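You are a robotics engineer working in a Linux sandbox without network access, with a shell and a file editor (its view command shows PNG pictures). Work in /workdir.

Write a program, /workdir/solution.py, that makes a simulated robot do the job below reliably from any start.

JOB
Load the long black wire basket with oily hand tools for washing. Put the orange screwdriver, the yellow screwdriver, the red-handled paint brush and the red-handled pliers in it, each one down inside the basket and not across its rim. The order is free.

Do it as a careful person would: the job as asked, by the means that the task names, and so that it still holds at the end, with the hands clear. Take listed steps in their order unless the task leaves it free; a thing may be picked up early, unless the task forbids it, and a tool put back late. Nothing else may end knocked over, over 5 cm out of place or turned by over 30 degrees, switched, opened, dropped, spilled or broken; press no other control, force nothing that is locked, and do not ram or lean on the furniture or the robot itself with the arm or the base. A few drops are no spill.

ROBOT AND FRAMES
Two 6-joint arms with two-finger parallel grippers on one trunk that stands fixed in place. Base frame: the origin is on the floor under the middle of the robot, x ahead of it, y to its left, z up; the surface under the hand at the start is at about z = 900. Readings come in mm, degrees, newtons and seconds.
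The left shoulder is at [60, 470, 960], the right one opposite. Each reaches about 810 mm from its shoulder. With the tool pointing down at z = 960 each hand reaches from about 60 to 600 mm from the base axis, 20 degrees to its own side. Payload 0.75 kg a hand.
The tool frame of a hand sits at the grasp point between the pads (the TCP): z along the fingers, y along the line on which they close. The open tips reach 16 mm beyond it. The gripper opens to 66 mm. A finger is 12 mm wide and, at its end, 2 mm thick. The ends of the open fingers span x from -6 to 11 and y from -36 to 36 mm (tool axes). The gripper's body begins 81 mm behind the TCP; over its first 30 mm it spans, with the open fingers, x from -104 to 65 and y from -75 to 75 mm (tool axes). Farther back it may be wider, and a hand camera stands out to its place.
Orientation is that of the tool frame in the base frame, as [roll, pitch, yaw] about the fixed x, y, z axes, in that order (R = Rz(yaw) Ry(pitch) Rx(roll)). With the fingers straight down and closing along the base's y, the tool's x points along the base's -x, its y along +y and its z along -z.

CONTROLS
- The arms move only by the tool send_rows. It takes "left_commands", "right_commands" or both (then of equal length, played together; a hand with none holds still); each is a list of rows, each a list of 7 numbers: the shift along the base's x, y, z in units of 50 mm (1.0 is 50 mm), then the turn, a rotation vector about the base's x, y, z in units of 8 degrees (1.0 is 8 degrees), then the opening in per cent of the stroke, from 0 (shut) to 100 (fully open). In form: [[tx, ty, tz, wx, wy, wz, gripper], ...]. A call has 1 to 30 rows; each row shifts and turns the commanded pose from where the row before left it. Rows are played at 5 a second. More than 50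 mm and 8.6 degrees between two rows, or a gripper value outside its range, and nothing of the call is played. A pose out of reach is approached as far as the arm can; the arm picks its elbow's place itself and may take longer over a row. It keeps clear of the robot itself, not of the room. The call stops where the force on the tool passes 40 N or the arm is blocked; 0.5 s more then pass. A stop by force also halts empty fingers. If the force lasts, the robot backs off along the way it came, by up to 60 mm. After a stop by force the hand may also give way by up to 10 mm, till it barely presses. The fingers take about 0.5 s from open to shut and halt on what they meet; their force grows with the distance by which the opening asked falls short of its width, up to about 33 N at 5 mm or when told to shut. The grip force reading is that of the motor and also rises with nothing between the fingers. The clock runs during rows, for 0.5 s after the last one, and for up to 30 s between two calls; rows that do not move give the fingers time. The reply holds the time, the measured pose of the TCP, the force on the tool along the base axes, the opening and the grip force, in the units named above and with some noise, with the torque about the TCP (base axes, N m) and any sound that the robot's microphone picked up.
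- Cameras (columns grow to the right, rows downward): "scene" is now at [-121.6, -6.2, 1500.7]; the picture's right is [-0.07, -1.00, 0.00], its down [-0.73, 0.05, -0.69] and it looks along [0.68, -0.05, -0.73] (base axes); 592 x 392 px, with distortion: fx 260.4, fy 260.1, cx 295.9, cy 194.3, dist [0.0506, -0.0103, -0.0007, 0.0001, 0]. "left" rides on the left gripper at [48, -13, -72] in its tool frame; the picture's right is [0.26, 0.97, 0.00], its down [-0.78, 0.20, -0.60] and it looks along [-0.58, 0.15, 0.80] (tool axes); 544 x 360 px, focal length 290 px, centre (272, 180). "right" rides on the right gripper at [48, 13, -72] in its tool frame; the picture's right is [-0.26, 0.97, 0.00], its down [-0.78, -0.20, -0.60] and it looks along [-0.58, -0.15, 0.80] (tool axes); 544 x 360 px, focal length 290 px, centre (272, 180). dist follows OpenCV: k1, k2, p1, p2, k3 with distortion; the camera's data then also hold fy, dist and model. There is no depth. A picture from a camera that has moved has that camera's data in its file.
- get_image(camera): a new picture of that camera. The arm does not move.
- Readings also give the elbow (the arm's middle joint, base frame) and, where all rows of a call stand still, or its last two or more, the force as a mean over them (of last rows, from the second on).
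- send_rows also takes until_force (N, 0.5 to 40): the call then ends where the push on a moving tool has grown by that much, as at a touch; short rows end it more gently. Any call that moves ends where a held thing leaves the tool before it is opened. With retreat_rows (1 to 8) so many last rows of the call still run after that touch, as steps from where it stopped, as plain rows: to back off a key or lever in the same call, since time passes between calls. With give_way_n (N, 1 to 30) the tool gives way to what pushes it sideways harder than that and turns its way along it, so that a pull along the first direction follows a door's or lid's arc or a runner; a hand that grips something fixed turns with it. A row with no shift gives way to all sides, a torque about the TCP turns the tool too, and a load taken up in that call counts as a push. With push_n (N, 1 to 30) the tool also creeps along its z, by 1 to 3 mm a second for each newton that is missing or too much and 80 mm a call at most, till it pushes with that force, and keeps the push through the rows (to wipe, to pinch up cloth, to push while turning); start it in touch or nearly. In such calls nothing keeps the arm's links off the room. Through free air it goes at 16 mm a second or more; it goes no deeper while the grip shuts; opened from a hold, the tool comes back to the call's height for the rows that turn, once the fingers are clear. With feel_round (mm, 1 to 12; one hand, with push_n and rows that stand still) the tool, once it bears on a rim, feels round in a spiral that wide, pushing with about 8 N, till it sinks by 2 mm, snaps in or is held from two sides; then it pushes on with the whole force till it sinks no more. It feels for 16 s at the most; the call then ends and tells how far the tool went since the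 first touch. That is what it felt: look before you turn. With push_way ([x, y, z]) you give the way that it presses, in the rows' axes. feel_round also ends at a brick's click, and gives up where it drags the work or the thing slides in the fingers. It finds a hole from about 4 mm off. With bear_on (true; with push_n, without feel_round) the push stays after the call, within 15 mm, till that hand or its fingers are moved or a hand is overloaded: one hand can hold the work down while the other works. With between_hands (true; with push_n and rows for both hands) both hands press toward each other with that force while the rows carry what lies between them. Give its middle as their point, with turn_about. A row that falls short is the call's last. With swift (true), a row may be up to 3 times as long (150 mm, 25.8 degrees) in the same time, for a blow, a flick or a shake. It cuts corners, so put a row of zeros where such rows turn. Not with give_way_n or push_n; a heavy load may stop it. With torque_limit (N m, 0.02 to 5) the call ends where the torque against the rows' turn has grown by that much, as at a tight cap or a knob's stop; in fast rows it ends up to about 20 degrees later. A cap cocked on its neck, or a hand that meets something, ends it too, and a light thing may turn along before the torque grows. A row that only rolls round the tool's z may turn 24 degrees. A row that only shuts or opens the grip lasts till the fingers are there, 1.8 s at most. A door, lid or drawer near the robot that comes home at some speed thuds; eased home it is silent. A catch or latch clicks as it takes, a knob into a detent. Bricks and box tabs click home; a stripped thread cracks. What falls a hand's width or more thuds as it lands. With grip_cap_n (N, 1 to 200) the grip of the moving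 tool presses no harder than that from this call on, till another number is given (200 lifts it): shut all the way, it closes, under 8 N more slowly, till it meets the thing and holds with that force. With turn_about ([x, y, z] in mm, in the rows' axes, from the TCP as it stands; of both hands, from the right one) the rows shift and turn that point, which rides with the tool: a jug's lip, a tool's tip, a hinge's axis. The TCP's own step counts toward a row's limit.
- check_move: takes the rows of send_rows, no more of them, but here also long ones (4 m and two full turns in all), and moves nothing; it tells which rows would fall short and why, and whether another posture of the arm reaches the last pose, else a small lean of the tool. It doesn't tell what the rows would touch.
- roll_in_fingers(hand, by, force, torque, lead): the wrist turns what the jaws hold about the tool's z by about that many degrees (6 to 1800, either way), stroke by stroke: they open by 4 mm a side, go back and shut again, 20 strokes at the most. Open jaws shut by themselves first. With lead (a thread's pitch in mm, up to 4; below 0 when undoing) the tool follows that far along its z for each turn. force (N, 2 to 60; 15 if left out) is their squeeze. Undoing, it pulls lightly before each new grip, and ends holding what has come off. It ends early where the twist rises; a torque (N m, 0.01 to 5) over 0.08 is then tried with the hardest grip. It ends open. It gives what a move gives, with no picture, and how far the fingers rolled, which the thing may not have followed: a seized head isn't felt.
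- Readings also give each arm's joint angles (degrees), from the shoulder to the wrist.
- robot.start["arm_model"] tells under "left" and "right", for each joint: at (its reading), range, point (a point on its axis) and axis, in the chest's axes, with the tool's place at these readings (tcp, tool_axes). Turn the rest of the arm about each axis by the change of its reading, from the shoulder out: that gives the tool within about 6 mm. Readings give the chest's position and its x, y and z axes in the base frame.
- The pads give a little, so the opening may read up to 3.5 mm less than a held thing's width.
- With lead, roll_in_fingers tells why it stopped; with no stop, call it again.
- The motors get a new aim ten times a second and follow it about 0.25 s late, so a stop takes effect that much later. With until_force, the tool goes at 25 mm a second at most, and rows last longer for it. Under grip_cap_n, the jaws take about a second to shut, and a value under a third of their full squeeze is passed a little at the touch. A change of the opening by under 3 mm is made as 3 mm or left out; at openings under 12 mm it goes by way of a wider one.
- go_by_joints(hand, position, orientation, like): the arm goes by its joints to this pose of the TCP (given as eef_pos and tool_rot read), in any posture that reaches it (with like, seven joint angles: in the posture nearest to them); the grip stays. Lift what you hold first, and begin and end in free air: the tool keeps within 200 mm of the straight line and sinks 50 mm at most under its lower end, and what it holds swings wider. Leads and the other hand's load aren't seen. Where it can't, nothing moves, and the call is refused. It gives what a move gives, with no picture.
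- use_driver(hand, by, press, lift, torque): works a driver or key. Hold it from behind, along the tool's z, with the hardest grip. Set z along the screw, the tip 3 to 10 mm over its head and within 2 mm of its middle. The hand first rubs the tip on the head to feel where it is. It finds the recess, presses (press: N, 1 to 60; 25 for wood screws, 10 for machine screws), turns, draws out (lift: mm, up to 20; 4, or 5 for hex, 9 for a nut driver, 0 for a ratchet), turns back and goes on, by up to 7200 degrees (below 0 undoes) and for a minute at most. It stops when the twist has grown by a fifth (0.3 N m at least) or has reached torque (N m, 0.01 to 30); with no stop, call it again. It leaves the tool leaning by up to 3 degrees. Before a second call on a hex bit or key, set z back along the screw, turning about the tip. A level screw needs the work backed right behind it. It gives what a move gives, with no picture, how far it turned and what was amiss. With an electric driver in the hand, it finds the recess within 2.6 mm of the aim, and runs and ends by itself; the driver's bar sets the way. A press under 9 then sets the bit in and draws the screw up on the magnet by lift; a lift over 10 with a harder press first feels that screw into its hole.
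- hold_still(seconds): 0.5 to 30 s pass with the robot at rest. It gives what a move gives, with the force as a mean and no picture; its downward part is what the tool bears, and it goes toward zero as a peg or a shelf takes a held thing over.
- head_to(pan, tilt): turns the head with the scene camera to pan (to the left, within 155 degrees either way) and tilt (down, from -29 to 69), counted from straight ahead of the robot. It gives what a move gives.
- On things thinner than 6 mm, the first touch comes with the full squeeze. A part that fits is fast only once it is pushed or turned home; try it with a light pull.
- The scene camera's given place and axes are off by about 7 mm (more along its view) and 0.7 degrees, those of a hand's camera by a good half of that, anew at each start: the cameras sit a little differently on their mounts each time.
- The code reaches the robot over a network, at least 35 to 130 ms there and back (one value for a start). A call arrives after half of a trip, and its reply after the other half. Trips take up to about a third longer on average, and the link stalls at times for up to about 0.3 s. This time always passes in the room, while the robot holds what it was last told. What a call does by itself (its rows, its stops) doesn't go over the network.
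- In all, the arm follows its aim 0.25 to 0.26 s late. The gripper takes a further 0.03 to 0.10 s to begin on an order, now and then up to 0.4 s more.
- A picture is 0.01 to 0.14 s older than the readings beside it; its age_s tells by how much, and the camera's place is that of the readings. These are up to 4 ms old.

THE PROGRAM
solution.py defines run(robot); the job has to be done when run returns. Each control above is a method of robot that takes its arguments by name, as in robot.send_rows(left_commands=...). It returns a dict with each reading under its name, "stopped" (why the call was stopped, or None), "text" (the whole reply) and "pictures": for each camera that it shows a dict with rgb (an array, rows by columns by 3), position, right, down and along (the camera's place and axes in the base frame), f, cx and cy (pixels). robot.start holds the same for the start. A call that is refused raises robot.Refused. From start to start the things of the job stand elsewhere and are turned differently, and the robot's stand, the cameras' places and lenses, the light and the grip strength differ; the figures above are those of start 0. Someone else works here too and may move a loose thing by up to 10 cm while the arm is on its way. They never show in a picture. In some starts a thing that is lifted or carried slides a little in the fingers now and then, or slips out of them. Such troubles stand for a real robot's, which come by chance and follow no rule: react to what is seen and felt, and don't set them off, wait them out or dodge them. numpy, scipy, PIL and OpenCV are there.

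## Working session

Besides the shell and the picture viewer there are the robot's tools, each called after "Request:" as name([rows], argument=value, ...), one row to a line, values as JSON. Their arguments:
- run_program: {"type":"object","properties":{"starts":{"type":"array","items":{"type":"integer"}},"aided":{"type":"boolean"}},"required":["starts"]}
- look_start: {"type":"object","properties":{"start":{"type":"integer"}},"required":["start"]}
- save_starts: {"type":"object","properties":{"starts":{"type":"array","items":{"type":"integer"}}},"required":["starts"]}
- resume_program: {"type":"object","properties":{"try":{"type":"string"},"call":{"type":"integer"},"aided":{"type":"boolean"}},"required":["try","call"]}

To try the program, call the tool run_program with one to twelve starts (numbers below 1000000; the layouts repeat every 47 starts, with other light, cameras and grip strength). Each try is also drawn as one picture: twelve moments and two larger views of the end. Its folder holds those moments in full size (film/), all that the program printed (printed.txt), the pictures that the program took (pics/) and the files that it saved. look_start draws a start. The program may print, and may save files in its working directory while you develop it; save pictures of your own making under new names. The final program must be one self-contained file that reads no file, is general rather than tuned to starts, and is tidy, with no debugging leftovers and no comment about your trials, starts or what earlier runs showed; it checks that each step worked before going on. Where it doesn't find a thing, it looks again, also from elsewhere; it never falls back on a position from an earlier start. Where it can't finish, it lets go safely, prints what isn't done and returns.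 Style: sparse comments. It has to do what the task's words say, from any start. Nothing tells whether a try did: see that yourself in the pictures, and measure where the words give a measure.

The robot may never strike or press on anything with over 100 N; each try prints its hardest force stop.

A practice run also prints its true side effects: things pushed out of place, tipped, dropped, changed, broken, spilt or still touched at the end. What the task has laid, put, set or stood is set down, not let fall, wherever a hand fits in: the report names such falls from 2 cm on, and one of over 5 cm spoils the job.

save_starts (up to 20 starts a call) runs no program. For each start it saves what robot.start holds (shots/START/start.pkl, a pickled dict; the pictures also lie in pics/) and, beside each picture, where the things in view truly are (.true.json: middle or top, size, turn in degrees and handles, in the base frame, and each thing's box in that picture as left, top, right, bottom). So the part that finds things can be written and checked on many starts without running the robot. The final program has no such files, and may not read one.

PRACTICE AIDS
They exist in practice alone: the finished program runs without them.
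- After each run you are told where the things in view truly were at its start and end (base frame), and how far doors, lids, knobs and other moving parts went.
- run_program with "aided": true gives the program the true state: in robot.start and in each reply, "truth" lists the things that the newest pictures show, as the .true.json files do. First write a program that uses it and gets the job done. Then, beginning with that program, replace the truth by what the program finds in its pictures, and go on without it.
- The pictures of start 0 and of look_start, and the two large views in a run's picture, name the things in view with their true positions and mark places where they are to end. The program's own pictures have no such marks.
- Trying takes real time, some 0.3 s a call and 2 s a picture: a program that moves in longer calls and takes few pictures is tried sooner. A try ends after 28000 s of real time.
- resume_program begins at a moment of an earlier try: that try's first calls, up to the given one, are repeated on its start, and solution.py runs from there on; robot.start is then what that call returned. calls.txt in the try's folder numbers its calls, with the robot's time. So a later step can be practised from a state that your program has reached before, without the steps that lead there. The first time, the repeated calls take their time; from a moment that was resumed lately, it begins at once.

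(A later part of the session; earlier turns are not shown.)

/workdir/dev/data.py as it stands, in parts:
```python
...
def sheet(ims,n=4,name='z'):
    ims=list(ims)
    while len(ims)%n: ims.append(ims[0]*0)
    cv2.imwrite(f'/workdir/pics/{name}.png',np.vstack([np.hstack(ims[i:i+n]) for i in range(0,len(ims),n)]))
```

Request:
run_program(starts=[207,208,209,210,211,212,213,214,215,216,217,218], aided=false)

```text
start 207: the program ran to its end; ended at 417 s after 279 calls; force stops 0; side effects: none; picture: runs/043_start207/film.png
truly, at the start (base frame, mm): orange screwdriver middle [360.0, -99.0, 920.0], turned -90.0 degrees; mesh basket top [475.0, -124.0, 905.0], turned 86.0 degrees; yellow screwdriver middle [356.0, -427.0, 913.0], turned -99.0 degrees; paint brush middle [427.0, 281.0, 908.0], turned 64.0 degrees; ring pliers middle [536.0, -484.0, 906.0], turned 20.0 degrees; mesh basket middle [475.0, -124.0, 972.0], turned 86.0 degrees
truly, at the end (base frame, mm): orange screwdriver middle [442.0, -156.0, 920.0], turned 95.0 degrees; mesh basket top [476.0, -124.0, 905.0], turned 86.0 degrees; yellow screwdriver middle [486.0, -201.0, 917.0], turned -78.0 degrees; paint brush middle [490.0, -58.0, 928.0], turned -76.0 degrees; ring pliers middle [457.0, -124.0, 938.0], turned -14.0 degrees; shift solenoid middle [522.0, -710.0, 1011.0], turned -158.0 degrees; hex key middle [454.0, -484.0, 902.0], turned -175.0 degrees; shift solenoid middle [536.0, -742.0, 1011.0], turned -158.0 degrees; clutch drum middle [471.0, -809.0, 940.0], turned -90.0 degrees; valve body middle [504.0, -825.0, 1010.0], turned -158.0 degrees; shift solenoid middle [546.0, -770.0, 1011.0], turned -158.0 degrees
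truly, parts that move: pliers handle turns from 0 (shut) to 24 (open) degrees: -0 at the start, -0 to 2.5 on the way, 2.5 at the end; bath start key slides from 0 (shut) to 2 (open) mm: -0 at the start, -0 to -0 on the way, -0 at the end; bath heat key slides from 0 (shut) to 2 (open) mm: -0 at the start, -0 to -0 on the way, -0 at the end; pump hub bush slides from 0 (shut) to 15 (open) mm: 0 at the start, 0 to 0 on the way, 0 at the end; tester on key slides from 0 (shut) to 2 (open) mm: -0 at the start, -0 to -0 on the way, -0 at the end; test key slides from 0 (shut) to 2 (open) mm: -0 at the start, -0 to -0 on the way, -0 at the end
All four tools are in the basket.

start 208: the program ran to its end; ended at 383 s after 269 calls; force stops 0; side effects: none; picture: runs/043_start208/film.png
truly, at the start (base frame, mm): orange screwdriver middle [281.0, -73.0, 920.0], turned -91.0 degrees; yellow screwdriver middle [292.0, -424.0, 913.0], turned -53.0 degrees; paint brush middle [397.0, 263.0, 908.0], turned -65.0 degrees; ring pliers middle [540.0, -540.0, 906.0], turned -102.0 degrees; mesh basket middle [445.0, -130.0, 972.0], turned -90.0 degrees; hex key middle [404.0, -484.0, 902.0], turned -175.0 degrees; pump hub bush middle [600.0, 690.0, 945.0], slid to 0.0 (shut 0.0, open 15.0); pump hub middle [600.0, 690.0, 920.0], turned -90.0 degrees
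truly, at the end (base frame, mm): orange screwdriver middle [481.0, -171.0, 917.0], turned 83.0 degrees; yellow screwdriver middle [441.0, -117.0, 915.0], turned 90.0 degrees; paint brush middle [447.0, -76.0, 922.0], turned -96.0 degrees; ring pliers middle [468.0, -77.0, 931.0], turned -177.0 degrees; shift solenoid middle [472.0, -710.0, 1011.0], turned -158.0 degrees; shift solenoid middle [486.0, -742.0, 1011.0], turned -158.0 degrees; hex key middle [404.0, -484.0, 902.0], turned -175.0 degrees; shift solenoid middle [496.0, -770.0, 1011.0], turned -158.0 degrees; valve body middle [454.0, -825.0, 1010.0], turned -158.0 degrees; clutch drum middle [421.0, -809.0, 940.0], turned -90.0 degrees; shift solenoid middle [506.0, -801.0, 1011.0], turned -158.0 degrees; shift solenoid middle [518.0, -832.0, 1011.0], turned -158.0 degrees
truly, parts that move: pump hub bush slides from 0 (shut) to 15 (open) mm: 0 at the start, 0 to 0 on the way, 0 at the end; pliers handle turns from 0 (shut) to 24 (open) degrees: -0 at the start, -0 to 6.4 on the way, 6.4 at the end; bath heat key slides from 0 (shut) to 2 (open) mm: -0 at the start, -0 to -0 on the way, -0 at the end; tester on key slides from 0 (shut) to 2 (open) mm: -0 at the start, -0 to -0 on the way, -0 at the end; test key slides from 0 (shut) to 2 (open) mm: -0 at the start, -0 to -0 on the way, -0 at the end
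All four tools are in the basket.

start 209: the program ran to its end; ended at 390 s after 273 calls; force stops 0; side effects: none; picture: runs/043_start209/film.png
truly, at the start (base frame, mm): orange screwdriver middle [298.0, -24.0, 920.0], turned 76.0 degrees; mesh basket top [445.0, -80.0, 905.0], turned -90.0 degrees; yellow screwdriver middle [301.0, -352.0, 913.0], turned 90.0 degrees; paint brush middle [393.0, 244.0, 908.0], turned -163.0 degrees; ring pliers middle [633.0, -513.0, 906.0], turned 8.0 degrees; hex key middle [404.0, -434.0, 902.0], turned -175.0 degrees; shift solenoid middle [472.0, -660.0, 1011.0], turned -158.0 degrees; shift solenoid middle [486.0, -692.0, 1011.0], turned -158.0 degrees; shift solenoid middle [496.0, -720.0, 1011.0], turned -158.0 degrees; valve body middle [454.0, -775.0, 1010.0], turned -158.0 degrees; clutch drum middle [421.0, -759.0, 940.0], turned -90.0 degrees; shift solenoid middle [518.0, -782.0, 1011.0], turned -158.0 degrees; funnel middle [580.0, 240.0, 962.0], turned -90.0 degrees; spacer sleeve middle [609.0, -323.0, 903.0], turned -90.0 degrees
truly, at the end (base frame, mm): orange screwdriver middle [471.0, -129.0, 926.0], turned 89.0 degrees; mesh basket top [445.0, -80.0, 905.0], turned -90.0 degrees; yellow screwdriver middle [452.0, -80.0, 917.0], turned 80.0 degrees; paint brush middle [428.0, -63.0, 912.0], turned 81.0 degrees; ring pliers middle [433.0, -80.0, 927.0], turned -14.0 degrees; shift solenoid middle [472.0, -660.0, 1011.0], turned -158.0 degrees; shift solenoid middle [486.0, -692.0, 1011.0], turned -158.0 degrees; valve body middle [454.0, -775.0, 1010.0], turned -158.0 degrees; shift solenoid middle [496.0, -720.0, 1011.0], turned -158.0 degrees; clutch drum middle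 [421.0, -759.0, 940.0], turned -90.0 degrees; hex key middle [404.0, -434.0, 902.0], turned -175.0 degrees; shift solenoid middle [506.0, -751.0, 1011.0], turned -158.0 degrees; shift solenoid middle [518.0, -782.0, 1011.0], turned -158.0 degrees; shift solenoid middle [536.0, -838.0, 1011.0], turned -158.0 degrees
truly, parts that move: test key slides from 0 (shut) to 2 (open) mm: -0 at the start, -0 to -0 on the way, -0 at the end; tester on key slides from 0 (shut) to 2 (open) mm: -0 at the start, -0 to -0 on the way, -0 at the end; pliers handle turns from 0 (shut) to 24 (open) degrees: -0 at the start, -0 to 3.2 on the way, 3.2 at the end; bath heat key slides from 0 (shut) to 2 (open) mm: -0 at the start, -0 to -0 on the way, -0 at the end; bath start key slides from 0 (shut) to 2 (open) mm: -0 at the start, -0 to -0 on the way, -0 at the end
All four tools are in the basket.

start 210: the program ran to its end; ended at 1350 s after 679 calls; force stops 0; side effects: none; picture: runs/043_start210/film.png
truly, at the start (base frame, mm): orange screwdriver middle [289.0, -61.0, 920.0], turned -109.0 degrees; yellow screwdriver middle [273.0, -344.0, 913.0], turned -107.0 degrees; paint brush middle [368.0, 255.0, 908.0], turned 40.0 degrees; ring pliers middle [575.0, -349.0, 906.0], turned 180.0 degrees; hex key middle [404.0, -434.0, 902.0], turned -175.0 degrees; shift solenoid middle [472.0, -660.0, 1011.0], turned -158.0 degrees; shift solenoid middle [486.0, -692.0, 1011.0], turned -158.0 degrees; shift solenoid middle [496.0, -720.0, 1011.0], turned -158.0 degrees; pliers handle middle [527.0, -336.0, 906.0], turned to -0.0 degrees (shut 0.0, open 24.0); shift solenoid middle [506.0, -751.0, 1011.0], turned -158.0 degrees; valve body middle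 [454.0, -775.0, 1010.0], turned -158.0 degrees; clutch drum middle [421.0, -759.0, 940.0], turned -90.0 degrees; shift solenoid middle [518.0, -782.0, 1011.0], turned -158.0 degrees; funnel middle [580.0, 240.0, 962.0], turned -90.0 degrees
truly, at the end (base frame, mm): orange screwdriver middle [437.0, -56.0, 924.0], turned 89.0 degrees; yellow screwdriver middle [410.0, -87.0, 917.0], turned 89.0 degrees; paint brush middle [484.0, -81.0, 928.0], turned 91.0 degrees; ring pliers middle [464.0, -102.0, 924.0], turned -4.0 degrees; shift solenoid middle [472.0, -660.0, 1011.0], turned -158.0 degrees; shift solenoid middle [486.0, -692.0, 1011.0], turned -158.0 degrees; valve body middle [454.0, -775.0, 1010.0], turned -158.0 degrees; shift solenoid middle [496.0, -720.0, 1011.0], turned -158.0 degrees; clutch drum middle [421.0, -759.0, 940.0], turned -90.0 degrees; hex key middle [404.0, -434.0, 902.0], turned -175.0 degrees; shift solenoid middle [506.0, -751.0, 1011.0], turned -158.0 degrees; shift solenoid middle [518.0, -782.0, 1011.0], turned -158.0 degrees; shift solenoid middle [536.0, -838.0, 1011.0], turned -158.0 degrees
truly, parts that move: pliers handle turns from 0 (shut) to 24 (open) degrees: -0 at the start, -0 to 11.8 on the way, 11.8 at the end; bath heat key slides from 0 (shut) to 2 (open) mm: -0 at the start, -0 to -0 on the way, -0 at the end; tester on key slides from 0 (shut) to 2 (open) mm: -0 at the start, -0 to -0 on the way, -0 at the end; test key slides from 0 (shut) to 2 (open) mm: -0 at the start, -0 to -0 on the way, -0 at the end; pump hub bush slides from 0 (shut) to 15 (open) mm: 0 at the start, 0 to 0 on the way, 0 at the end
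yellow screwdriver: it was not found
yellow screwdriver: it was not found
yellow screwdriver: it was not found
yellow screwdriver: it was not found
yellow screwdriver: it was not found
yellow screwdriver: it was not found
yellow screwdriver: it was not found
yellow screwdriver: it was not found
yellow screwdriver: it was not found
yellow screwdriver: it was not found
yellow screwdriver: it was not found
yellow screwdriver: it was not found
yellow screwdriver: it was not found
yellow screwdriver: it was not found
yellow screwdriver: it was not found
Not in the basket: yellow screwdriver

start 211: the program ran to its end; ended at 491 s after 342 calls; force stops 0; side effects: none; picture: runs/043_start211/film.png
truly, at the start (base frame, mm): orange screwdriver middle [313.0, -87.0, 920.0], turned 86.0 degrees; mesh basket top [445.0, -130.0, 905.0], turned -90.0 degrees; yellow screwdriver middle [350.0, -427.0, 913.0], turned -88.0 degrees; paint brush middle [294.0, 283.0, 908.0], turned -119.0 degrees; ring pliers middle [590.0, -532.0, 906.0], turned 117.0 degrees; mesh basket middle [445.0, -130.0, 972.0], turned -90.0 degrees; pump hub bush middle [600.0, 690.0, 945.0], slid to 0.0 (shut 0.0, open 15.0); hex key middle [404.0, -484.0, 902.0], turned -175.0 degrees; pump hub middle [600.0, 690.0, 920.0], turned -90.0 degrees
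truly, at the end (base frame, mm): orange screwdriver middle [480.0, -155.0, 935.0], turned 82.0 degrees; yellow screwdriver middle [478.0, -187.0, 915.0], turned -84.0 degrees; paint brush middle [422.0, -125.0, 912.0], turned 84.0 degrees; ring pliers middle [459.0, -118.0, 933.0], turned -22.0 degrees; shift solenoid middle [472.0, -710.0, 1011.0], turned -158.0 degrees; hex key middle [404.0, -484.0, 902.0], turned -175.0 degrees; shift solenoid middle [486.0, -742.0, 1011.0], turned -158.0 degrees; shift solenoid middle [496.0, -770.0, 1011.0], turned -158.0 degrees; valve body middle [454.0, -825.0, 1010.0], turned -158.0 degrees; clutch drum middle [421.0, -809.0, 940.0], turned -90.0 degrees; shift solenoid middle [506.0, -801.0, 1011.0], turned -158.0 degrees; shift solenoid middle [518.0, -832.0, 1011.0], turned -158.0 degrees
truly, parts that move: pump hub bush slides from 0 (shut) to 15 (open) mm: 0 at the start, 0 to 0 on the way, 0 at the end; pliers handle turns from 0 (shut) to 24 (open) degrees: -0 at the start, -0 to 11.5 on the way, 11.5 at the end; bath start key slides from 0 (shut) to 2 (open) mm: -0 at the start, -0 to -0 on the way, -0 at the end; bath heat key slides from 0 (shut) to 2 (open) mm: -0 at the start, -0 to -0 on the way, -0 at the end; tester on key slides from 0 (shut) to 2 (open) mm: -0 at the start, -0 to -0 on the way, -0 at the end; test key slides from 0 (shut) to 2 (open) mm: -0 at the start, -0 to -0 on the way, -0 at the end
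yellow screwdriver: it is no longer under the hand
paint brush: stopped in row 11 (left hand): the held thing left the tool; the commanded pose is now the measured one
All four tools are in the basket.

start 212: the program ran to its end; ended at 431 s after 293 calls; force stops 0; side effects: none; picture: runs/043_start212/film.png
truly, at the start (base frame, mm): orange screwdriver middle [349.0, 19.0, 920.0], turned 87.0 degrees; mesh basket top [495.0, -30.0, 905.0], turned -90.0 degrees; yellow screwdriver middle [382.0, -316.0, 913.0], turned 87.0 degrees; paint brush middle [374.0, 288.0, 908.0], turned -151.0 degrees; ring pliers middle [663.0, -451.0, 906.0], turned -154.0 degrees; shift solenoid middle [522.0, -610.0, 1011.0], turned -158.0 degrees; hex key middle [454.0, -384.0, 902.0], turned -175.0 degrees; shift solenoid middle [536.0, -642.0, 1011.0], turned -158.0 degrees; clutch drum middle [471.0, -709.0, 940.0], turned -90.0 degrees; valve body middle [504.0, -725.0, 1010.0], turned -158.0 degrees; pliers handle middle [614.0, -460.0, 906.0], turned to -0.0 degrees (shut 0.0, open 24.0); funnel middle [630.0, 290.0, 962.0], turned -90.0 degrees
truly, at the end (base frame, mm): orange screwdriver middle [504.0, -50.0, 912.0], turned 94.0 degrees; mesh basket top [498.0, -30.0, 905.0], turned -89.0 degrees; yellow screwdriver middle [485.0, -80.0, 912.0], turned 78.0 degrees; paint brush middle [475.0, -25.0, 923.0], turned 86.0 degrees; ring pliers middle [526.0, -35.0, 926.0], turned -173.0 degrees; shift solenoid middle [522.0, -610.0, 1011.0], turned -158.0 degrees; valve body middle [504.0, -725.0, 1010.0], turned -158.0 degrees; clutch drum middle [471.0, -709.0, 940.0], turned -90.0 degrees; shift solenoid middle [536.0, -642.0,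 1011.0], turned -158.0 degrees; shift solenoid middle [546.0, -670.0, 1011.0], turned -158.0 degrees; shift solenoid middle [556.0, -701.0, 1011.0], turned -158.0 degrees; shift solenoid middle [568.0, -732.0, 1011.0], turned -158.0 degrees
truly, parts that move: pliers handle turns from 0 (shut) to 24 (open) degrees: -0 at the start, -0 to 4 on the way, 4 at the end; bath heat key slides from 0 (shut) to 2 (open) mm: -0 at the start, -0 to -0 on the way, -0 at the end; test key slides from 0 (shut) to 2 (open) mm: -0 at the start, -0 to -0 on the way, -0 at the end; tester on key slides from 0 (shut) to 2 (open) mm: -0 at the start, -0 to -0 on the way, -0 at the end
paint brush: it is no longer under the hand
All four tools are in the basket.

start 213: the program ran to its end; ended at 390 s after 274 calls; force stops 0; side effects: none; picture: runs/043_start213/film.png
truly, at the start (base frame, mm): orange screwdriver middle [360.0, -49.0, 920.0], turned -90.0 degrees; mesh basket top [453.0, 33.0, 905.0], turned -88.0 degrees; yellow screwdriver middle [377.0, -323.0, 913.0], turned 160.0 degrees; paint brush middle [326.0, 262.0, 908.0], turned -90.0 degrees; ring pliers middle [546.0, -530.0, 906.0], turned -58.0 degrees; hex key middle [454.0, -434.0, 902.0], turned -175.0 degrees; shift solenoid middle [522.0, -660.0, 1011.0], turned -158.0 degrees; shift solenoid middle [536.0, -692.0, 1011.0], turned -158.0 degrees; pliers handle middle [560.0, -578.0, 906.0], turned to -0.0 degrees (shut 0.0, open 24.0); shift solenoid middle [546.0, -720.0, 1011.0], turned -158.0 degrees; clutch drum middle [471.0, -759.0, 940.0], turned -90.0 degrees; valve body middle [504.0, -775.0, 1010.0], turned -158.0 degrees; shift solenoid middle [556.0, -751.0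, 1011.0], turned -158.0 degrees; shift solenoid middle [568.0, -782.0, 1011.0], turned -158.0 degrees
truly, at the end (base frame, mm): orange screwdriver middle [415.0, -3.0, 919.0], turned 99.0 degrees; mesh basket top [452.0, 33.0, 905.0], turned -88.0 degrees; yellow screwdriver middle [496.0, 2.0, 914.0], turned 87.0 degrees; paint brush middle [454.0, 84.0, 922.0], turned -94.0 degrees; ring pliers middle [470.0, -7.0, 922.0], turned 173.0 degrees; shift solenoid middle [522.0, -660.0, 1011.0], turned -158.0 degrees; shift solenoid middle [536.0, -692.0, 1011.0], turned -158.0 degrees; clutch drum middle [471.0, -759.0, 940.0], turned -90.0 degrees; valve body middle [504.0, -775.0, 1010.0], turned -158.0 degrees; shift solenoid middle [546.0, -720.0, 1011.0], turned -158.0 degrees; shift solenoid middle [556.0, -751.0, 1011.0], turned -158.0 degrees
truly, parts that move: pliers handle turns from 0 (shut) to 24 (open) degrees: -0 at the start, -0 to 10.1 on the way, 2 at the end; test key slides from 0 (shut) to 2 (open) mm: -0 at the start, -0 to -0 on the way, -0 at the end; tester on key slides from 0 (shut) to 2 (open) mm: -0 at the start, -0 to -0 on the way, -0 at the end
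All four tools are in the basket.

start 214: the program ran to its end; ended at 571 s after 373 calls; force stops 2, the hardest at 41 N; side effects: none; picture: runs/043_start214/film.png
truly, at the start (base frame, mm): orange screwdriver middle [290.0, -40.0, 920.0], turned 100.0 degrees; yellow screwdriver middle [280.0, -350.0, 913.0], turned 107.0 degrees; paint brush middle [315.0, 283.0, 908.0], turned 107.0 degrees; ring pliers middle [595.0, -458.0, 906.0], turned -86.0 degrees; mesh basket middle [436.0, -129.0, 972.0], turned -90.0 degrees; hex key middle [404.0, -434.0, 902.0], turned -175.0 degrees; funnel middle [580.0, 240.0, 962.0], turned -90.0 degrees
truly, at the end (base frame, mm): orange screwdriver middle [402.0, -143.0, 920.0], turned 92.0 degrees; mesh basket top [438.0, -130.0, 905.0], turned -91.0 degrees; yellow screwdriver middle [431.0, -98.0, 917.0], turned 95.0 degrees; paint brush middle [459.0, -91.0, 912.0], turned 96.0 degrees; ring pliers middle [447.0, -196.0, 942.0], turned -22.0 degrees; shift solenoid middle [472.0, -660.0, 1011.0], turned -158.0 degrees; shift solenoid middle [486.0, -692.0, 1011.0], turned -158.0 degrees; shift solenoid middle [496.0, -720.0, 1011.0], turned -158.0 degrees; valve body middle [454.0, -775.0, 1010.0], turned -158.0 degrees; clutch drum middle [421.0, -759.0, 940.0], turned -90.0 degrees; hex key middle [404.0, -434.0, 902.0], turned -175.0 degrees; shift solenoid middle [506.0, -751.0, 1011.0], turned -158.0 degrees; shift solenoid middle [518.0, -782.0, 1011.0], turned -158.0 degrees
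truly, parts that move: pliers handle turns from 0 (shut) to 24 (open) degrees: -0 at the start, -0 to 9.4 on the way, 9.4 at the end; tester on key slides from 0 (shut) to 2 (open) mm: -0 at the start, -0 to -0 on the way, -0 at the end; test key slides from 0 (shut) to 2 (open) mm: -0 at the start, -0 to -0 on the way, -0 at the end; pump hub bush slides from 0 (shut) to 15 (open) mm: 0 at the start, 0 to 0 on the way, 0 at the end; sun gear bush slides from 0 (shut) to 15 (open) mm: 0 at the start, 0 to 0 on the way, 0 at the end
orange screwdriver: stopped in row 3 (right hand): the force on the tool passed its limit at 41 N (the readings are from after the stop); the commanded pose is now the measured one
orange screwdriver: stopped in row 9 (right hand): the held thing left the tool; the commanded pose is now the measured one
All four tools are in the basket.

start 215: the program ran to its end; ended at 843 s after 526 calls; force stops 1, the hardest at 45 N; side effects: mesh basket was pushed out of place; picture: runs/043_start215/film.png
truly, at the start (base frame, mm): orange screwdriver middle [333.0, 46.0, 920.0], turned -86.0 degrees; mesh basket top [472.0, -46.0, 905.0], turned -89.0 degrees; yellow screwdriver middle [307.0, -452.0, 913.0], turned -89.0 degrees; paint brush middle [367.0, 252.0, 908.0], turned 179.0 degrees; ring pliers middle [600.0, -461.0, 906.0], turned 87.0 degrees; hex key middle [454.0, -434.0, 902.0], turned -175.0 degrees; shift solenoid middle [522.0, -660.0, 1011.0], turned -158.0 degrees; shift solenoid middle [536.0, -692.0, 1011.0], turned -158.0 degrees; shift solenoid middle [546.0, -720.0, 1011.0], turned -158.0 degrees; clutch drum middle [471.0, -759.0, 940.0], turned -90.0 degrees; pliers handle middle [616.0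, -414.0, 906.0], turned to -0.0 degrees (shut 0.0, open 24.0); valve body middle [504.0, -775.0, 1010.0], turned -158.0 degrees; shift solenoid middle [556.0, -751.0, 1011.0], turned -158.0 degrees
truly, at the end (base frame, mm): orange screwdriver middle [459.0, -245.0, 921.0], turned 72.0 degrees; yellow screwdriver middle [475.0, -259.0, 917.0], turned 80.0 degrees; paint brush middle [468.0, -180.0, 927.0], turned 74.0 degrees; ring pliers middle [484.0, -182.0, 949.0], turned 180.0 degrees; shift solenoid middle [522.0, -660.0, 1011.0], turned -158.0 degrees; shift solenoid middle [536.0, -692.0, 1011.0], turned -158.0 degrees; clutch drum middle [471.0, -759.0, 940.0], turned -90.0 degrees; valve body middle [504.0, -775.0, 1010.0], turned -158.0 degrees; hex key middle [454.0, -437.0, 902.0], turned -166.0 degrees; shift solenoid middle [546.0, -720.0, 1011.0], turned -158.0 degrees; shift solenoid middle [556.0, -751.0, 1011.0], turned -158.0 degrees; shift solenoid middle [568.0, -782.0, 1011.0], turned -158.0 degrees
truly, parts that move: pliers handle turns from 0 (shut) to 24 (open) degrees: -0 at the start, -0 to 3.5 on the way, 3.5 at the end; bath heat key slides from 0 (shut) to 2 (open) mm: -0 at the start, -0 to -0 on the way, -0 at the end; tester on key slides from 0 (shut) to 2 (open) mm: -0 at the start, -0 to -0 on the way, -0 at the end; test key slides from 0 (shut) to 2 (open) mm: -0 at the start, -0 to -0 on the way, -0 at the end; pump hub bush slides from 0 (shut) to 15 (open) mm: 0 at the start, 0 to 0 on the way, 0 at the end; bath start key slides from 0 (shut) to 2 (open) mm: -0 at the start, -0 to -0 on the way, -0 at the end
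orange screwdriver: it is not in the fingers as it was taken
orange screwdriver: stopped in row 10 (right hand): the held thing left the tool; the commanded pose is now the measured one
orange screwdriver: stopped in row 12 (right hand): the force on the tool passed its limit at 45 N (the readings are from after the stop); the commanded pose is now the measured one
paint brush: stopped in row 6 (left hand): the held thing left the tool; the commanded pose is now the measured one
paint brush: stopped in row 7 (left hand): the held thing left the tool; the commanded pose is now the measured one
paint brush: the basket is out of reach with this hold
All four tools are in the basket.

start 216: the program ran to its end; ended at 495 s after 323 calls; force stops 0; side effects: none; picture: runs/043_start216/film.png
truly, at the start (base frame, mm): orange screwdriver middle [313.0, -72.0, 920.0], turned -81.0 degrees; yellow screwdriver middle [329.0, -372.0, 913.0], turned -111.0 degrees; paint brush middle [405.0, 234.0, 908.0], turned 53.0 degrees; ring pliers middle [628.0, -518.0, 906.0], turned -171.0 degrees; hex key middle [454.0, -484.0, 902.0], turned -175.0 degrees; shift solenoid middle [522.0, -710.0, 1011.0], turned -158.0 degrees; pliers handle middle [578.0, -512.0, 906.0], turned to -0.0 degrees (shut 0.0, open 24.0); shift solenoid middle [536.0, -742.0, 1011.0], turned -158.0 degrees; mesh basket middle [463.0, -176.0, 972.0], turned -92.0 degrees; shift solenoid middle [546.0, -770.0, 1011.0], turned -158.0 degrees; clutch drum middle [471.0, -809.0, 940.0], turned -90.0 degrees; shift solenoid middle [556.0, -801.0, 1011.0], turned -158.0 degrees; valve body middle [504.0, -825.0, 1010.0], turned -158.0 degrees
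truly, at the end (base frame, mm): orange screwdriver middle [440.0, -179.0, 917.0], turned 101.0 degrees; yellow screwdriver middle [487.0, -177.0, 908.0], turned 92.0 degrees; paint brush middle [479.0, -172.0, 925.0], turned 98.0 degrees; ring pliers middle [458.0, -153.0, 935.0], turned -20.0 degrees; shift solenoid middle [522.0, -710.0, 1011.0], turned -158.0 degrees; hex key middle [454.0, -484.0, 902.0], turned -175.0 degrees; shift solenoid middle [536.0, -742.0, 1011.0], turned -158.0 degrees; clutch drum middle [471.0, -809.0, 940.0], turned -90.0 degrees; shift solenoid middle [546.0, -770.0, 1011.0], turned -158.0 degrees; valve body middle [504.0, -825.0, 1010.0], turned -158.0 degrees; shift solenoid middle [556.0, -801.0, 1011.0], turned -158.0 degrees
truly, parts that move: pliers handle turns from 0 (shut) to 24 (open) degrees: -0 at the start, -0 to 3.8 on the way, 3.8 at the end; bath start key slides from 0 (shut) to 2 (open) mm: -0 at the start, -0 to -0 on the way, -0 at the end; bath heat key slides from 0 (shut) to 2 (open) mm: -0 at the start, -0 to -0 on the way, -0 at the end; pump hub bush slides from 0 (shut) to 15 (open) mm: 0 at the start, 0 to 0 on the way, 0 at the end; tester on key slides from 0 (shut) to 2 (open) mm: -0 at the start, -0 to -0 on the way, -0 at the end; test key slides from 0 (shut) to 2 (open) mm: -0 at the start, -0 to -0 on the way, -0 at the end
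paint brush: the basket is out of reach with this hold
All four tools are in the basket.

start 217: the program ran to its end; ended at 399 s after 271 calls; force stops 0; side effects: none; picture: runs/043_start217/film.png
truly, at the start (base frame, mm): orange screwdriver middle [307.0, 126.0, 920.0], turned -81.0 degrees; yellow screwdriver middle [333.0, -310.0, 913.0], turned -175.0 degrees; paint brush middle [344.0, 335.0, 908.0], turned 177.0 degrees; ring pliers middle [554.0, -478.0, 906.0], turned -106.0 degrees; shift solenoid middle [472.0, -610.0, 1011.0], turned -158.0 degrees; hex key middle [404.0, -384.0, 902.0], turned -175.0 degrees; shift solenoid middle [486.0, -642.0, 1011.0], turned -158.0 degrees; shift solenoid middle [496.0, -670.0, 1011.0], turned -158.0 degrees; pliers handle middle [528.0, -521.0, 906.0], turned to -0.0 degrees (shut 0.0, open 24.0); valve body middle [454.0, -725.0, 1010.0], turned -158.0 degrees; shift solenoid middle [506.0, -701.0, 1011.0], turned -158.0 degrees; clutch drum middle [421.0, -709.0, 940.0], turned -90.0 degrees; shift solenoid middle [518.0, -732.0, 1011.0], turned -158.0 degrees; funnel middle [580.0, 290.0, 962.0], turned -90.0 degrees; shift solenoid middle [536.0, -788.0, 1011.0], turned -158.0 degrees
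truly, at the end (base frame, mm): orange screwdriver middle [429.0, -81.0, 918.0], turned -94.0 degrees; mesh basket top [445.0, -31.0, 905.0], turned -90.0 degrees; yellow screwdriver middle [450.0, -89.0, 914.0], turned -101.0 degrees; paint brush middle [484.0, -91.0, 928.0], turned 90.0 degrees; ring pliers middle [437.0, -82.0, 936.0], turned 143.0 degrees; shift solenoid middle [472.0, -610.0, 1011.0], turned -158.0 degrees; shift solenoid middle [486.0, -642.0, 1011.0], turned -158.0 degrees; valve body middle [454.0, -725.0, 1010.0], turned -158.0 degrees; clutch drum middle [421.0, -709.0, 940.0], turned -90.0 degrees; shift solenoid middle [496.0, -670.0, 1011.0], turned -158.0 degrees; shift solenoid middle [506.0, -701.0, 1011.0], turned -158.0 degrees; shift solenoid middle [518.0, -732.0, 1011.0], turned -158.0 degrees; hex key middle [404.0, -384.0, 902.0], turned -175.0 degrees; shift solenoid middle [536.0, -788.0, 1011.0], turned -158.0 degrees
truly, parts that move: pliers handle turns from 0 (shut) to 24 (open) degrees: -0 at the start, -0 to 0.1 on the way, -0 at the end; tester on key slides from 0 (shut) to 2 (open) mm: -0 at the start, -0 to -0 on the way, -0 at the end; test key slides from 0 (shut) to 2 (open) mm: -0 at the start, -0 to -0 on the way, -0 at the end; bath start key slides from 0 (shut) to 2 (open) mm: -0 at the start, -0 to -0 on the way, -0 at the end; bath heat key slides from 0 (shut) to 2 (open) mm: -0 at the start, -0 to -0 on the way, -0 at the end
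All four tools are in the basket.

start 218: the program ran to its end; ended at 451 s after 294 calls; force stops 0; side effects: none; picture: runs/043_start218/film.png
truly, at the start (base frame, mm): orange screwdriver middle [290.0, -76.0, 920.0], turned -63.0 degrees; mesh basket top [442.0, -92.0, 905.0], turned 92.0 degrees; yellow screwdriver middle [302.0, -340.0, 913.0], turned -92.0 degrees; paint brush middle [292.0, 191.0, 908.0], turned -101.0 degrees; ring pliers middle [523.0, -507.0, 906.0], turned 109.0 degrees; hex key middle [404.0, -434.0, 902.0], turned -175.0 degrees; mesh basket middle [442.0, -92.0, 972.0], turned 92.0 degrees; funnel middle [580.0, 240.0, 962.0], turned -90.0 degrees; pliers handle middle [520.0, -457.0, 906.0], turned to -0.0 degrees (shut 0.0, open 24.0)
truly, at the end (base frame, mm): orange screwdriver middle [428.0, -79.0, 929.0], turned -96.0 degrees; yellow screwdriver middle [444.0, -92.0, 913.0], turned 70.0 degrees; paint brush middle [475.0, -24.0, 928.0], turned -84.0 degrees; ring pliers middle [448.0, -75.0, 936.0], turned -162.0 degrees; shift solenoid middle [472.0, -660.0, 1011.0], turned -158.0 degrees; shift solenoid middle [486.0, -692.0, 1011.0], turned -158.0 degrees; valve body middle [454.0, -775.0, 1010.0], turned -158.0 degrees; clutch drum middle [421.0, -759.0, 940.0], turned -90.0 degrees; shift solenoid middle [496.0, -720.0, 1011.0], turned -158.0 degrees; hex key middle [404.0, -434.0, 902.0], turned -175.0 degrees; shift solenoid middle [506.0, -751.0, 1011.0], turned -158.0 degrees; shift solenoid middle [518.0, -782.0, 1011.0], turned -158.0 degrees; shift solenoid middle [536.0, -839.0, 1011.0], turned -158.0 degrees
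truly, parts that move: pliers handle turns from 0 (shut) to 24 (open) degrees: -0 at the start, -0 to 5.8 on the way, 5.8 at the end; tester on key slides from 0 (shut) to 2 (open) mm: -0 at the start, -0 to -0 on the way, -0 at the end; test key slides from 0 (shut) to 2 (open) mm: -0 at the start, -0 to -0 on the way, -0 at the end; pump hub bush slides from 0 (shut) to 15 (open) mm: 0 at the start, 0 to 0 on the way, 0 at the end
yellow screwdriver: it is no longer under the hand
All four tools are in the basket.
```

View /workdir/runs/043_start215/film.png

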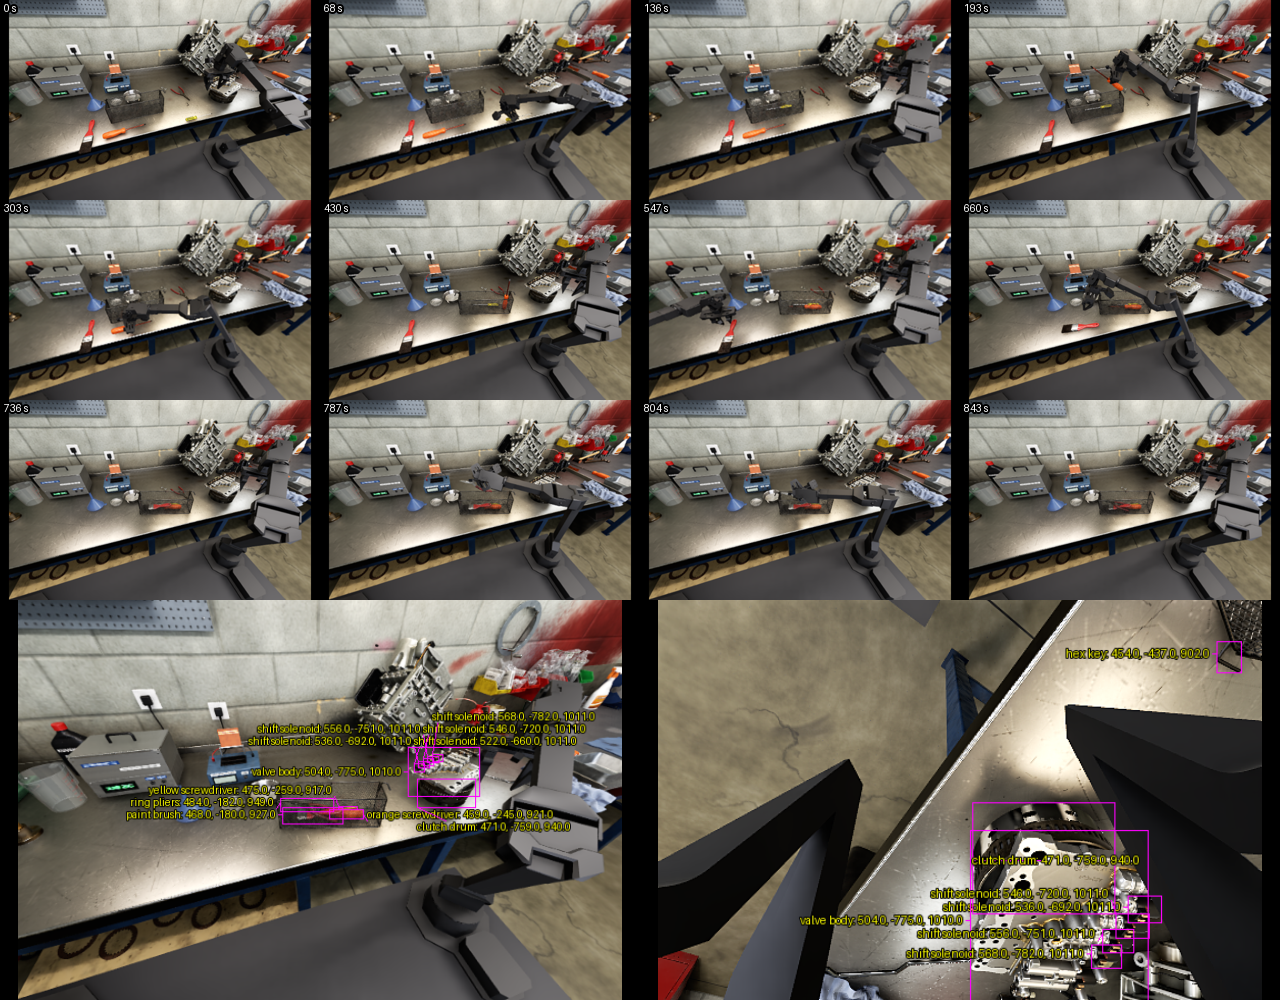

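```bash
cd /workdir && cat runs/043_start215/printed.txt; head -5 runs/043_start215/calls.txt; grep -v "send_rows$\|get_image$" runs/043_start215/calls.txt | cut -c1-200; ls runs/043_start215/pics | grep png | tr '\n' ' '; cat runs/043_start215/pics/004_scene.json; ls runs/043_start215; ls dev
```

```text
orange screwdriver: it is not in the fingers as it was taken
orange screwdriver: stopped in row 10 (right hand): the held thing left the tool; the commanded pose is now the measured one
orange screwdriver: stopped in row 12 (right hand): the force on the tool passed its limit at 45 N (the readings are from after the stop); the commanded pose is now the measured one
paint brush: stopped in row 6 (left hand): the held thing left the tool; the commanded pose is now the measured one
paint brush: stopped in row 7 (left hand): the held thing left the tool; the commanded pose is now the measured one
paint brush: the basket is out of reach with this hold
All four tools are in the basket.
1 3.0 s send_rows
2 5.7 s send_rows
3 5.8 s get_image
4 9.1 s send_rows
5 15.4 s send_rows
000_left.png 000_right.png 000_scene.png 004_scene.png 008_right.png 015_left.png 019_scene.png 024_scene.png 025_right.png 029_right.png 032_right.png 034_right.png 045_right.png 050_right.png 054_scene.png 055_right.png 060_scene.png 061_right.png 065_scene.png 066_right.png 072_scene.png 084_scene.png 088_right.png 091_scene.png 096_scene.png 097_right.png 100_right.png 106_right.png 110_right.png 123_right.png 133_right.png 137_scene.png 138_right.png 143_scene.png 144_right.png 146_scene.png 147_right.png 152_scene.png 153_right.png 175_scene.png 178_right.png 183_scene.png 184_right.png 190_right.png 193_right.png 197_right.png 210_right.png 226_scene.png 229_right.png 234_scene.png 235_right.png 239_scene.png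 240_right.png 246_right.png 251_right.png 256_right.png 272_right.png 280_right.png 289_scene.png 292_right.png 294_scene.png 298_scene.png 299_left.png 305_left.png 307_left.png 310_left.png 319_left.png 333_scene.png 336_scene.png 337_left.png 343_left.png 346_left.png 348_left.png 360_left.png 369_scene.png 373_scene.png 374_left.png 377_left.png 380_left.png 385_left.png 398_left.png 402_left.png 425_scene.png 429_scene.png 430_right.png 436_right.png 438_right.png 441_right.png 452_right.png 456_right.png 458_scene.png 459_right.png 464_scene.png 465_right.png 467_scene.png 468_right.png 471_scene.png 481_scene.png 484_right.png 486_scene.png 489_scene.png 490_right.png 496_right.png 501_right.png 506_right.png 519_right.png 523_right.png 527_scene.png 528_right.png 533_scene.png 534_right.png 539_scene.png 540_right.png 544_scene.png 555_scene.png 558_right.png 561_right.png 563_scene.png {"position": [-119.7, -27.3, 1511.5], "right": [-0.2991, -0.9542, 0.0], "down": [-0.6101, 0.1912, -0.7689], "along": [0.7337, -0.23, -0.6393], "f": 221.4, "cx": 295.9, "cy": 194.3, "fy": 221.1, "dist": [0.0506, -0.0103, -0.0007, 0.0001, 0], "model": "radial", "age_s": 0.106}calls.txt
film
film.png
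pics
printed.txt
solution.py
bE.npy
bcases.pkl
bdata.py
brief.sh
common.py
data.py
devlib.py
dir_hand.pkl
dir_scene.pkl
e_close.py
e_collect.py
e_margin.py
e_pliers.py
e_short.py
e_slip.py
e_tilt.py
ed.py
final_v1.py
fit_finger.py
held.pkl
jerr.py
kin.py
lib.py
logsheet.py
mk_held.py
ortho.py
probe_lib.py
rect.py
res.pkl
show.py
t_b107.py
t_bask.py
t_bask2.py
t_bask3.py
t_bprof.py
t_busy.py
t_carve.py
t_centre.py
t_clutter.py
t_desync.py
t_dir.py
t_drop.py
t_drop2.py
t_end.py
t_fin.py
t_fit.py
t_hand.py
t_held.py
t_held2.py
t_j5.py
t_last.py
t_leads.py
t_look.py
t_moved.py
t_near.py
t_opts.py
t_paint.py
t_path.py
t_plan.py
t_rect.py
t_relay.py
t_rim.py
t_rival.py
t_scene.py
t_speck.py
t_stand.py
t_swing.py
t_tmpl.py
t_tools.py
t_ystrip.py
tab2.py
vis.py
ycases.pkl
```

```bash
cd /workdir && cat > dev/seq.py <<'E'
import sys,glob,cv2,numpy as np
sys.path.insert(0,'/workdir/dev'); from data import sheet
d,a,b=sys.argv[1],int(sys.argv[2]),int(sys.argv[3]); n=int(sys.argv[4]) if len(sys.argv)>4 else 4
ims=[]
for f in sorted(glob.glob(f'/workdir/runs/{d}/pics/*.png')):
    name=f.split('/')[-1][:-4]; k=int(name.split('_')[0])
    if a<=k<=b:
        im=cv2.imread(f)
        if 'scene' in name: im=im[100:300,140:442]
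        im=cv2.resize(im,(480,318),interpolation=cv2.INTER_CUBIC); cv2.putText(im,name,(4,310),0,.7,(0,255,255),2); ims.append(im)
sheet(ims,n)
E
python3 dev/seq.py 043_start215 226 294; sed -n 195,275p runs/043_start215/calls.txt | tr '\n' ';'
```

```text
195 316.7 s send_rows;196 319.8 s send_rows;197 319.9 s get_image;198 322.7 s send_rows;199 329.0 s send_rows;200 329.2 s get_image;201 336.3 s send_rows;202 343.1 s send_rows;203 344.5 s send_rows;204 344.7 s get_image;205 344.9 s get_image;206 351.4 s send_rows;207 358.4 s send_rows;208 360.6 s send_rows;209 360.8 s get_image;210 361.0 s get_image;211 362.6 s send_rows;212 364.4 s send_rows;213 365.3 s send_rows;214 366.1 s send_rows;215 367.0 s send_rows;216 367.1 s get_image;217 369.2 s send_rows;218 370.0 s send_rows;219 370.9 s send_rows;220 371.8 s send_rows;221 372.0 s get_image;222 373.4 s send_rows;223 374.3 s send_rows;224 375.2 s send_rows;225 376.0 s send_rows;226 376.2 s get_image;227 377.6 s send_rows;228 378.5 s send_rows;229 379.3 s send_rows;230 380.2 s send_rows;231 381.1 s send_rows;232 381.9 s send_rows;233 382.8 s send_rows;234 383.7 s send_rows;235 384.6 s send_rows;236 385.4 s send_rows;237 386.4 s send_rows;238 387.3 s send_rows;239 388.2 s send_rows;240 389.1 s send_rows;241 389.2 s get_image;242 390.8 s send_rows;243 391.7 s send_rows;244 392.6 s send_rows;245 393.4 s send_rows;246 394.7 s send_rows;247 395.7 s send_rows;248 398.6 s send_rows;249 398.8 s get_image;250 411.1 s send_rows;251 416.7 s send_rows;252 419.7 s send_rows;253 421.0 s send_rows;254 422.2 s send_rows;255 423.7 s send_rows;256 429.7 s send_rows;257 429.9 s get_image;258 432.0 s send_rows;259 438.8 s send_rows;260 439.0 s get_image;261 446.6 s send_rows;262 446.7 s get_image;263 454.4 s send_rows;264 461.1 s send_rows;265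 464.6 s send_rows;266 464.8 s get_image;267 465.0 s get_image;268 466.6 s send_rows;269 468.2 s send_rows;270 469.1 s send_rows;271 469.9 s send_rows;272 470.8 s send_rows;273 471.0 s get_image;274 472.8 s send_rows;275 473.0 s get_image;
```

View /workdir/pics/z.png

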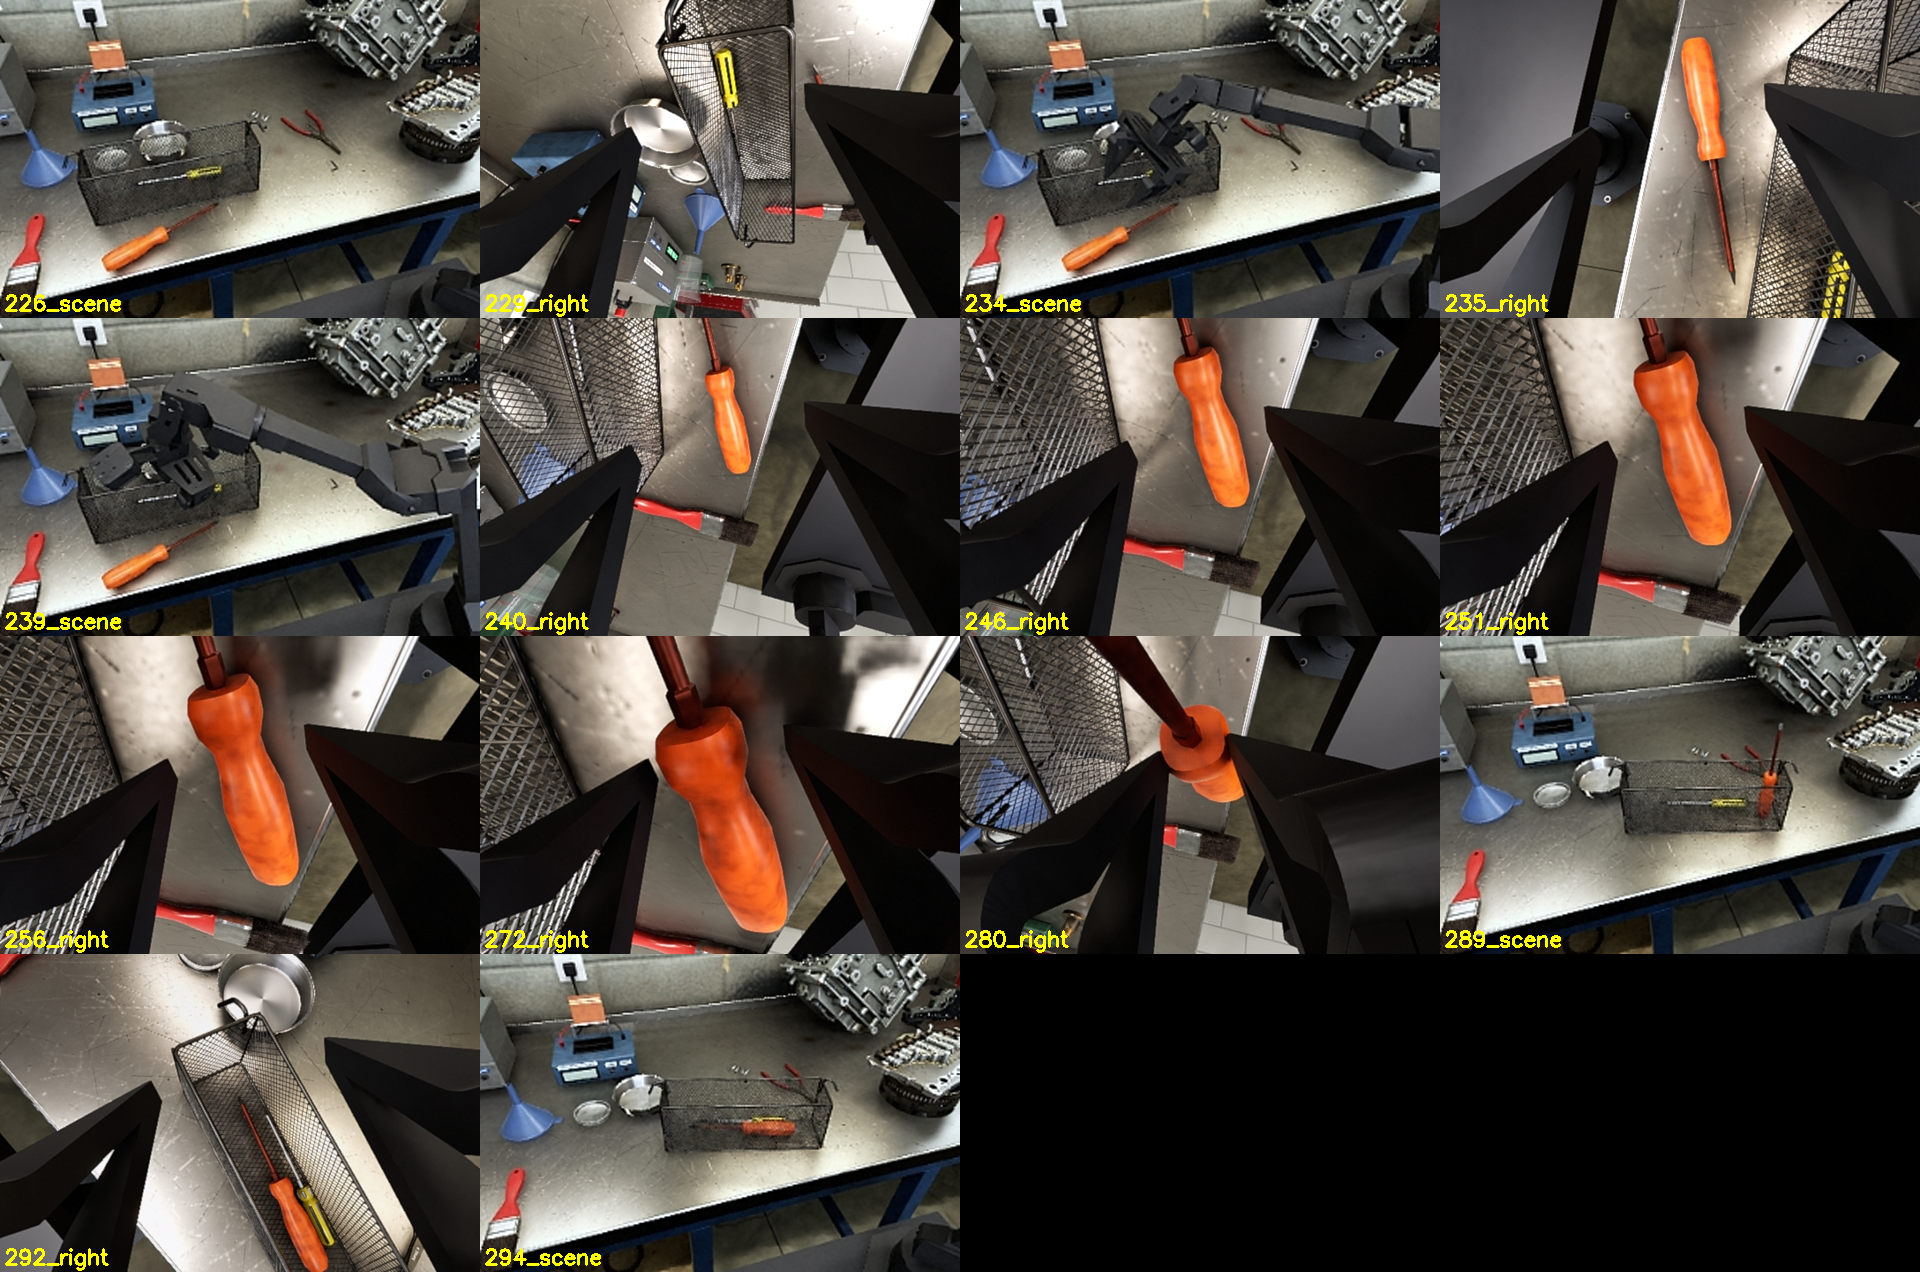

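```bash
cd /workdir && python3 dev/seq.py 043_start215 106 210
```

```text
(no output)
```

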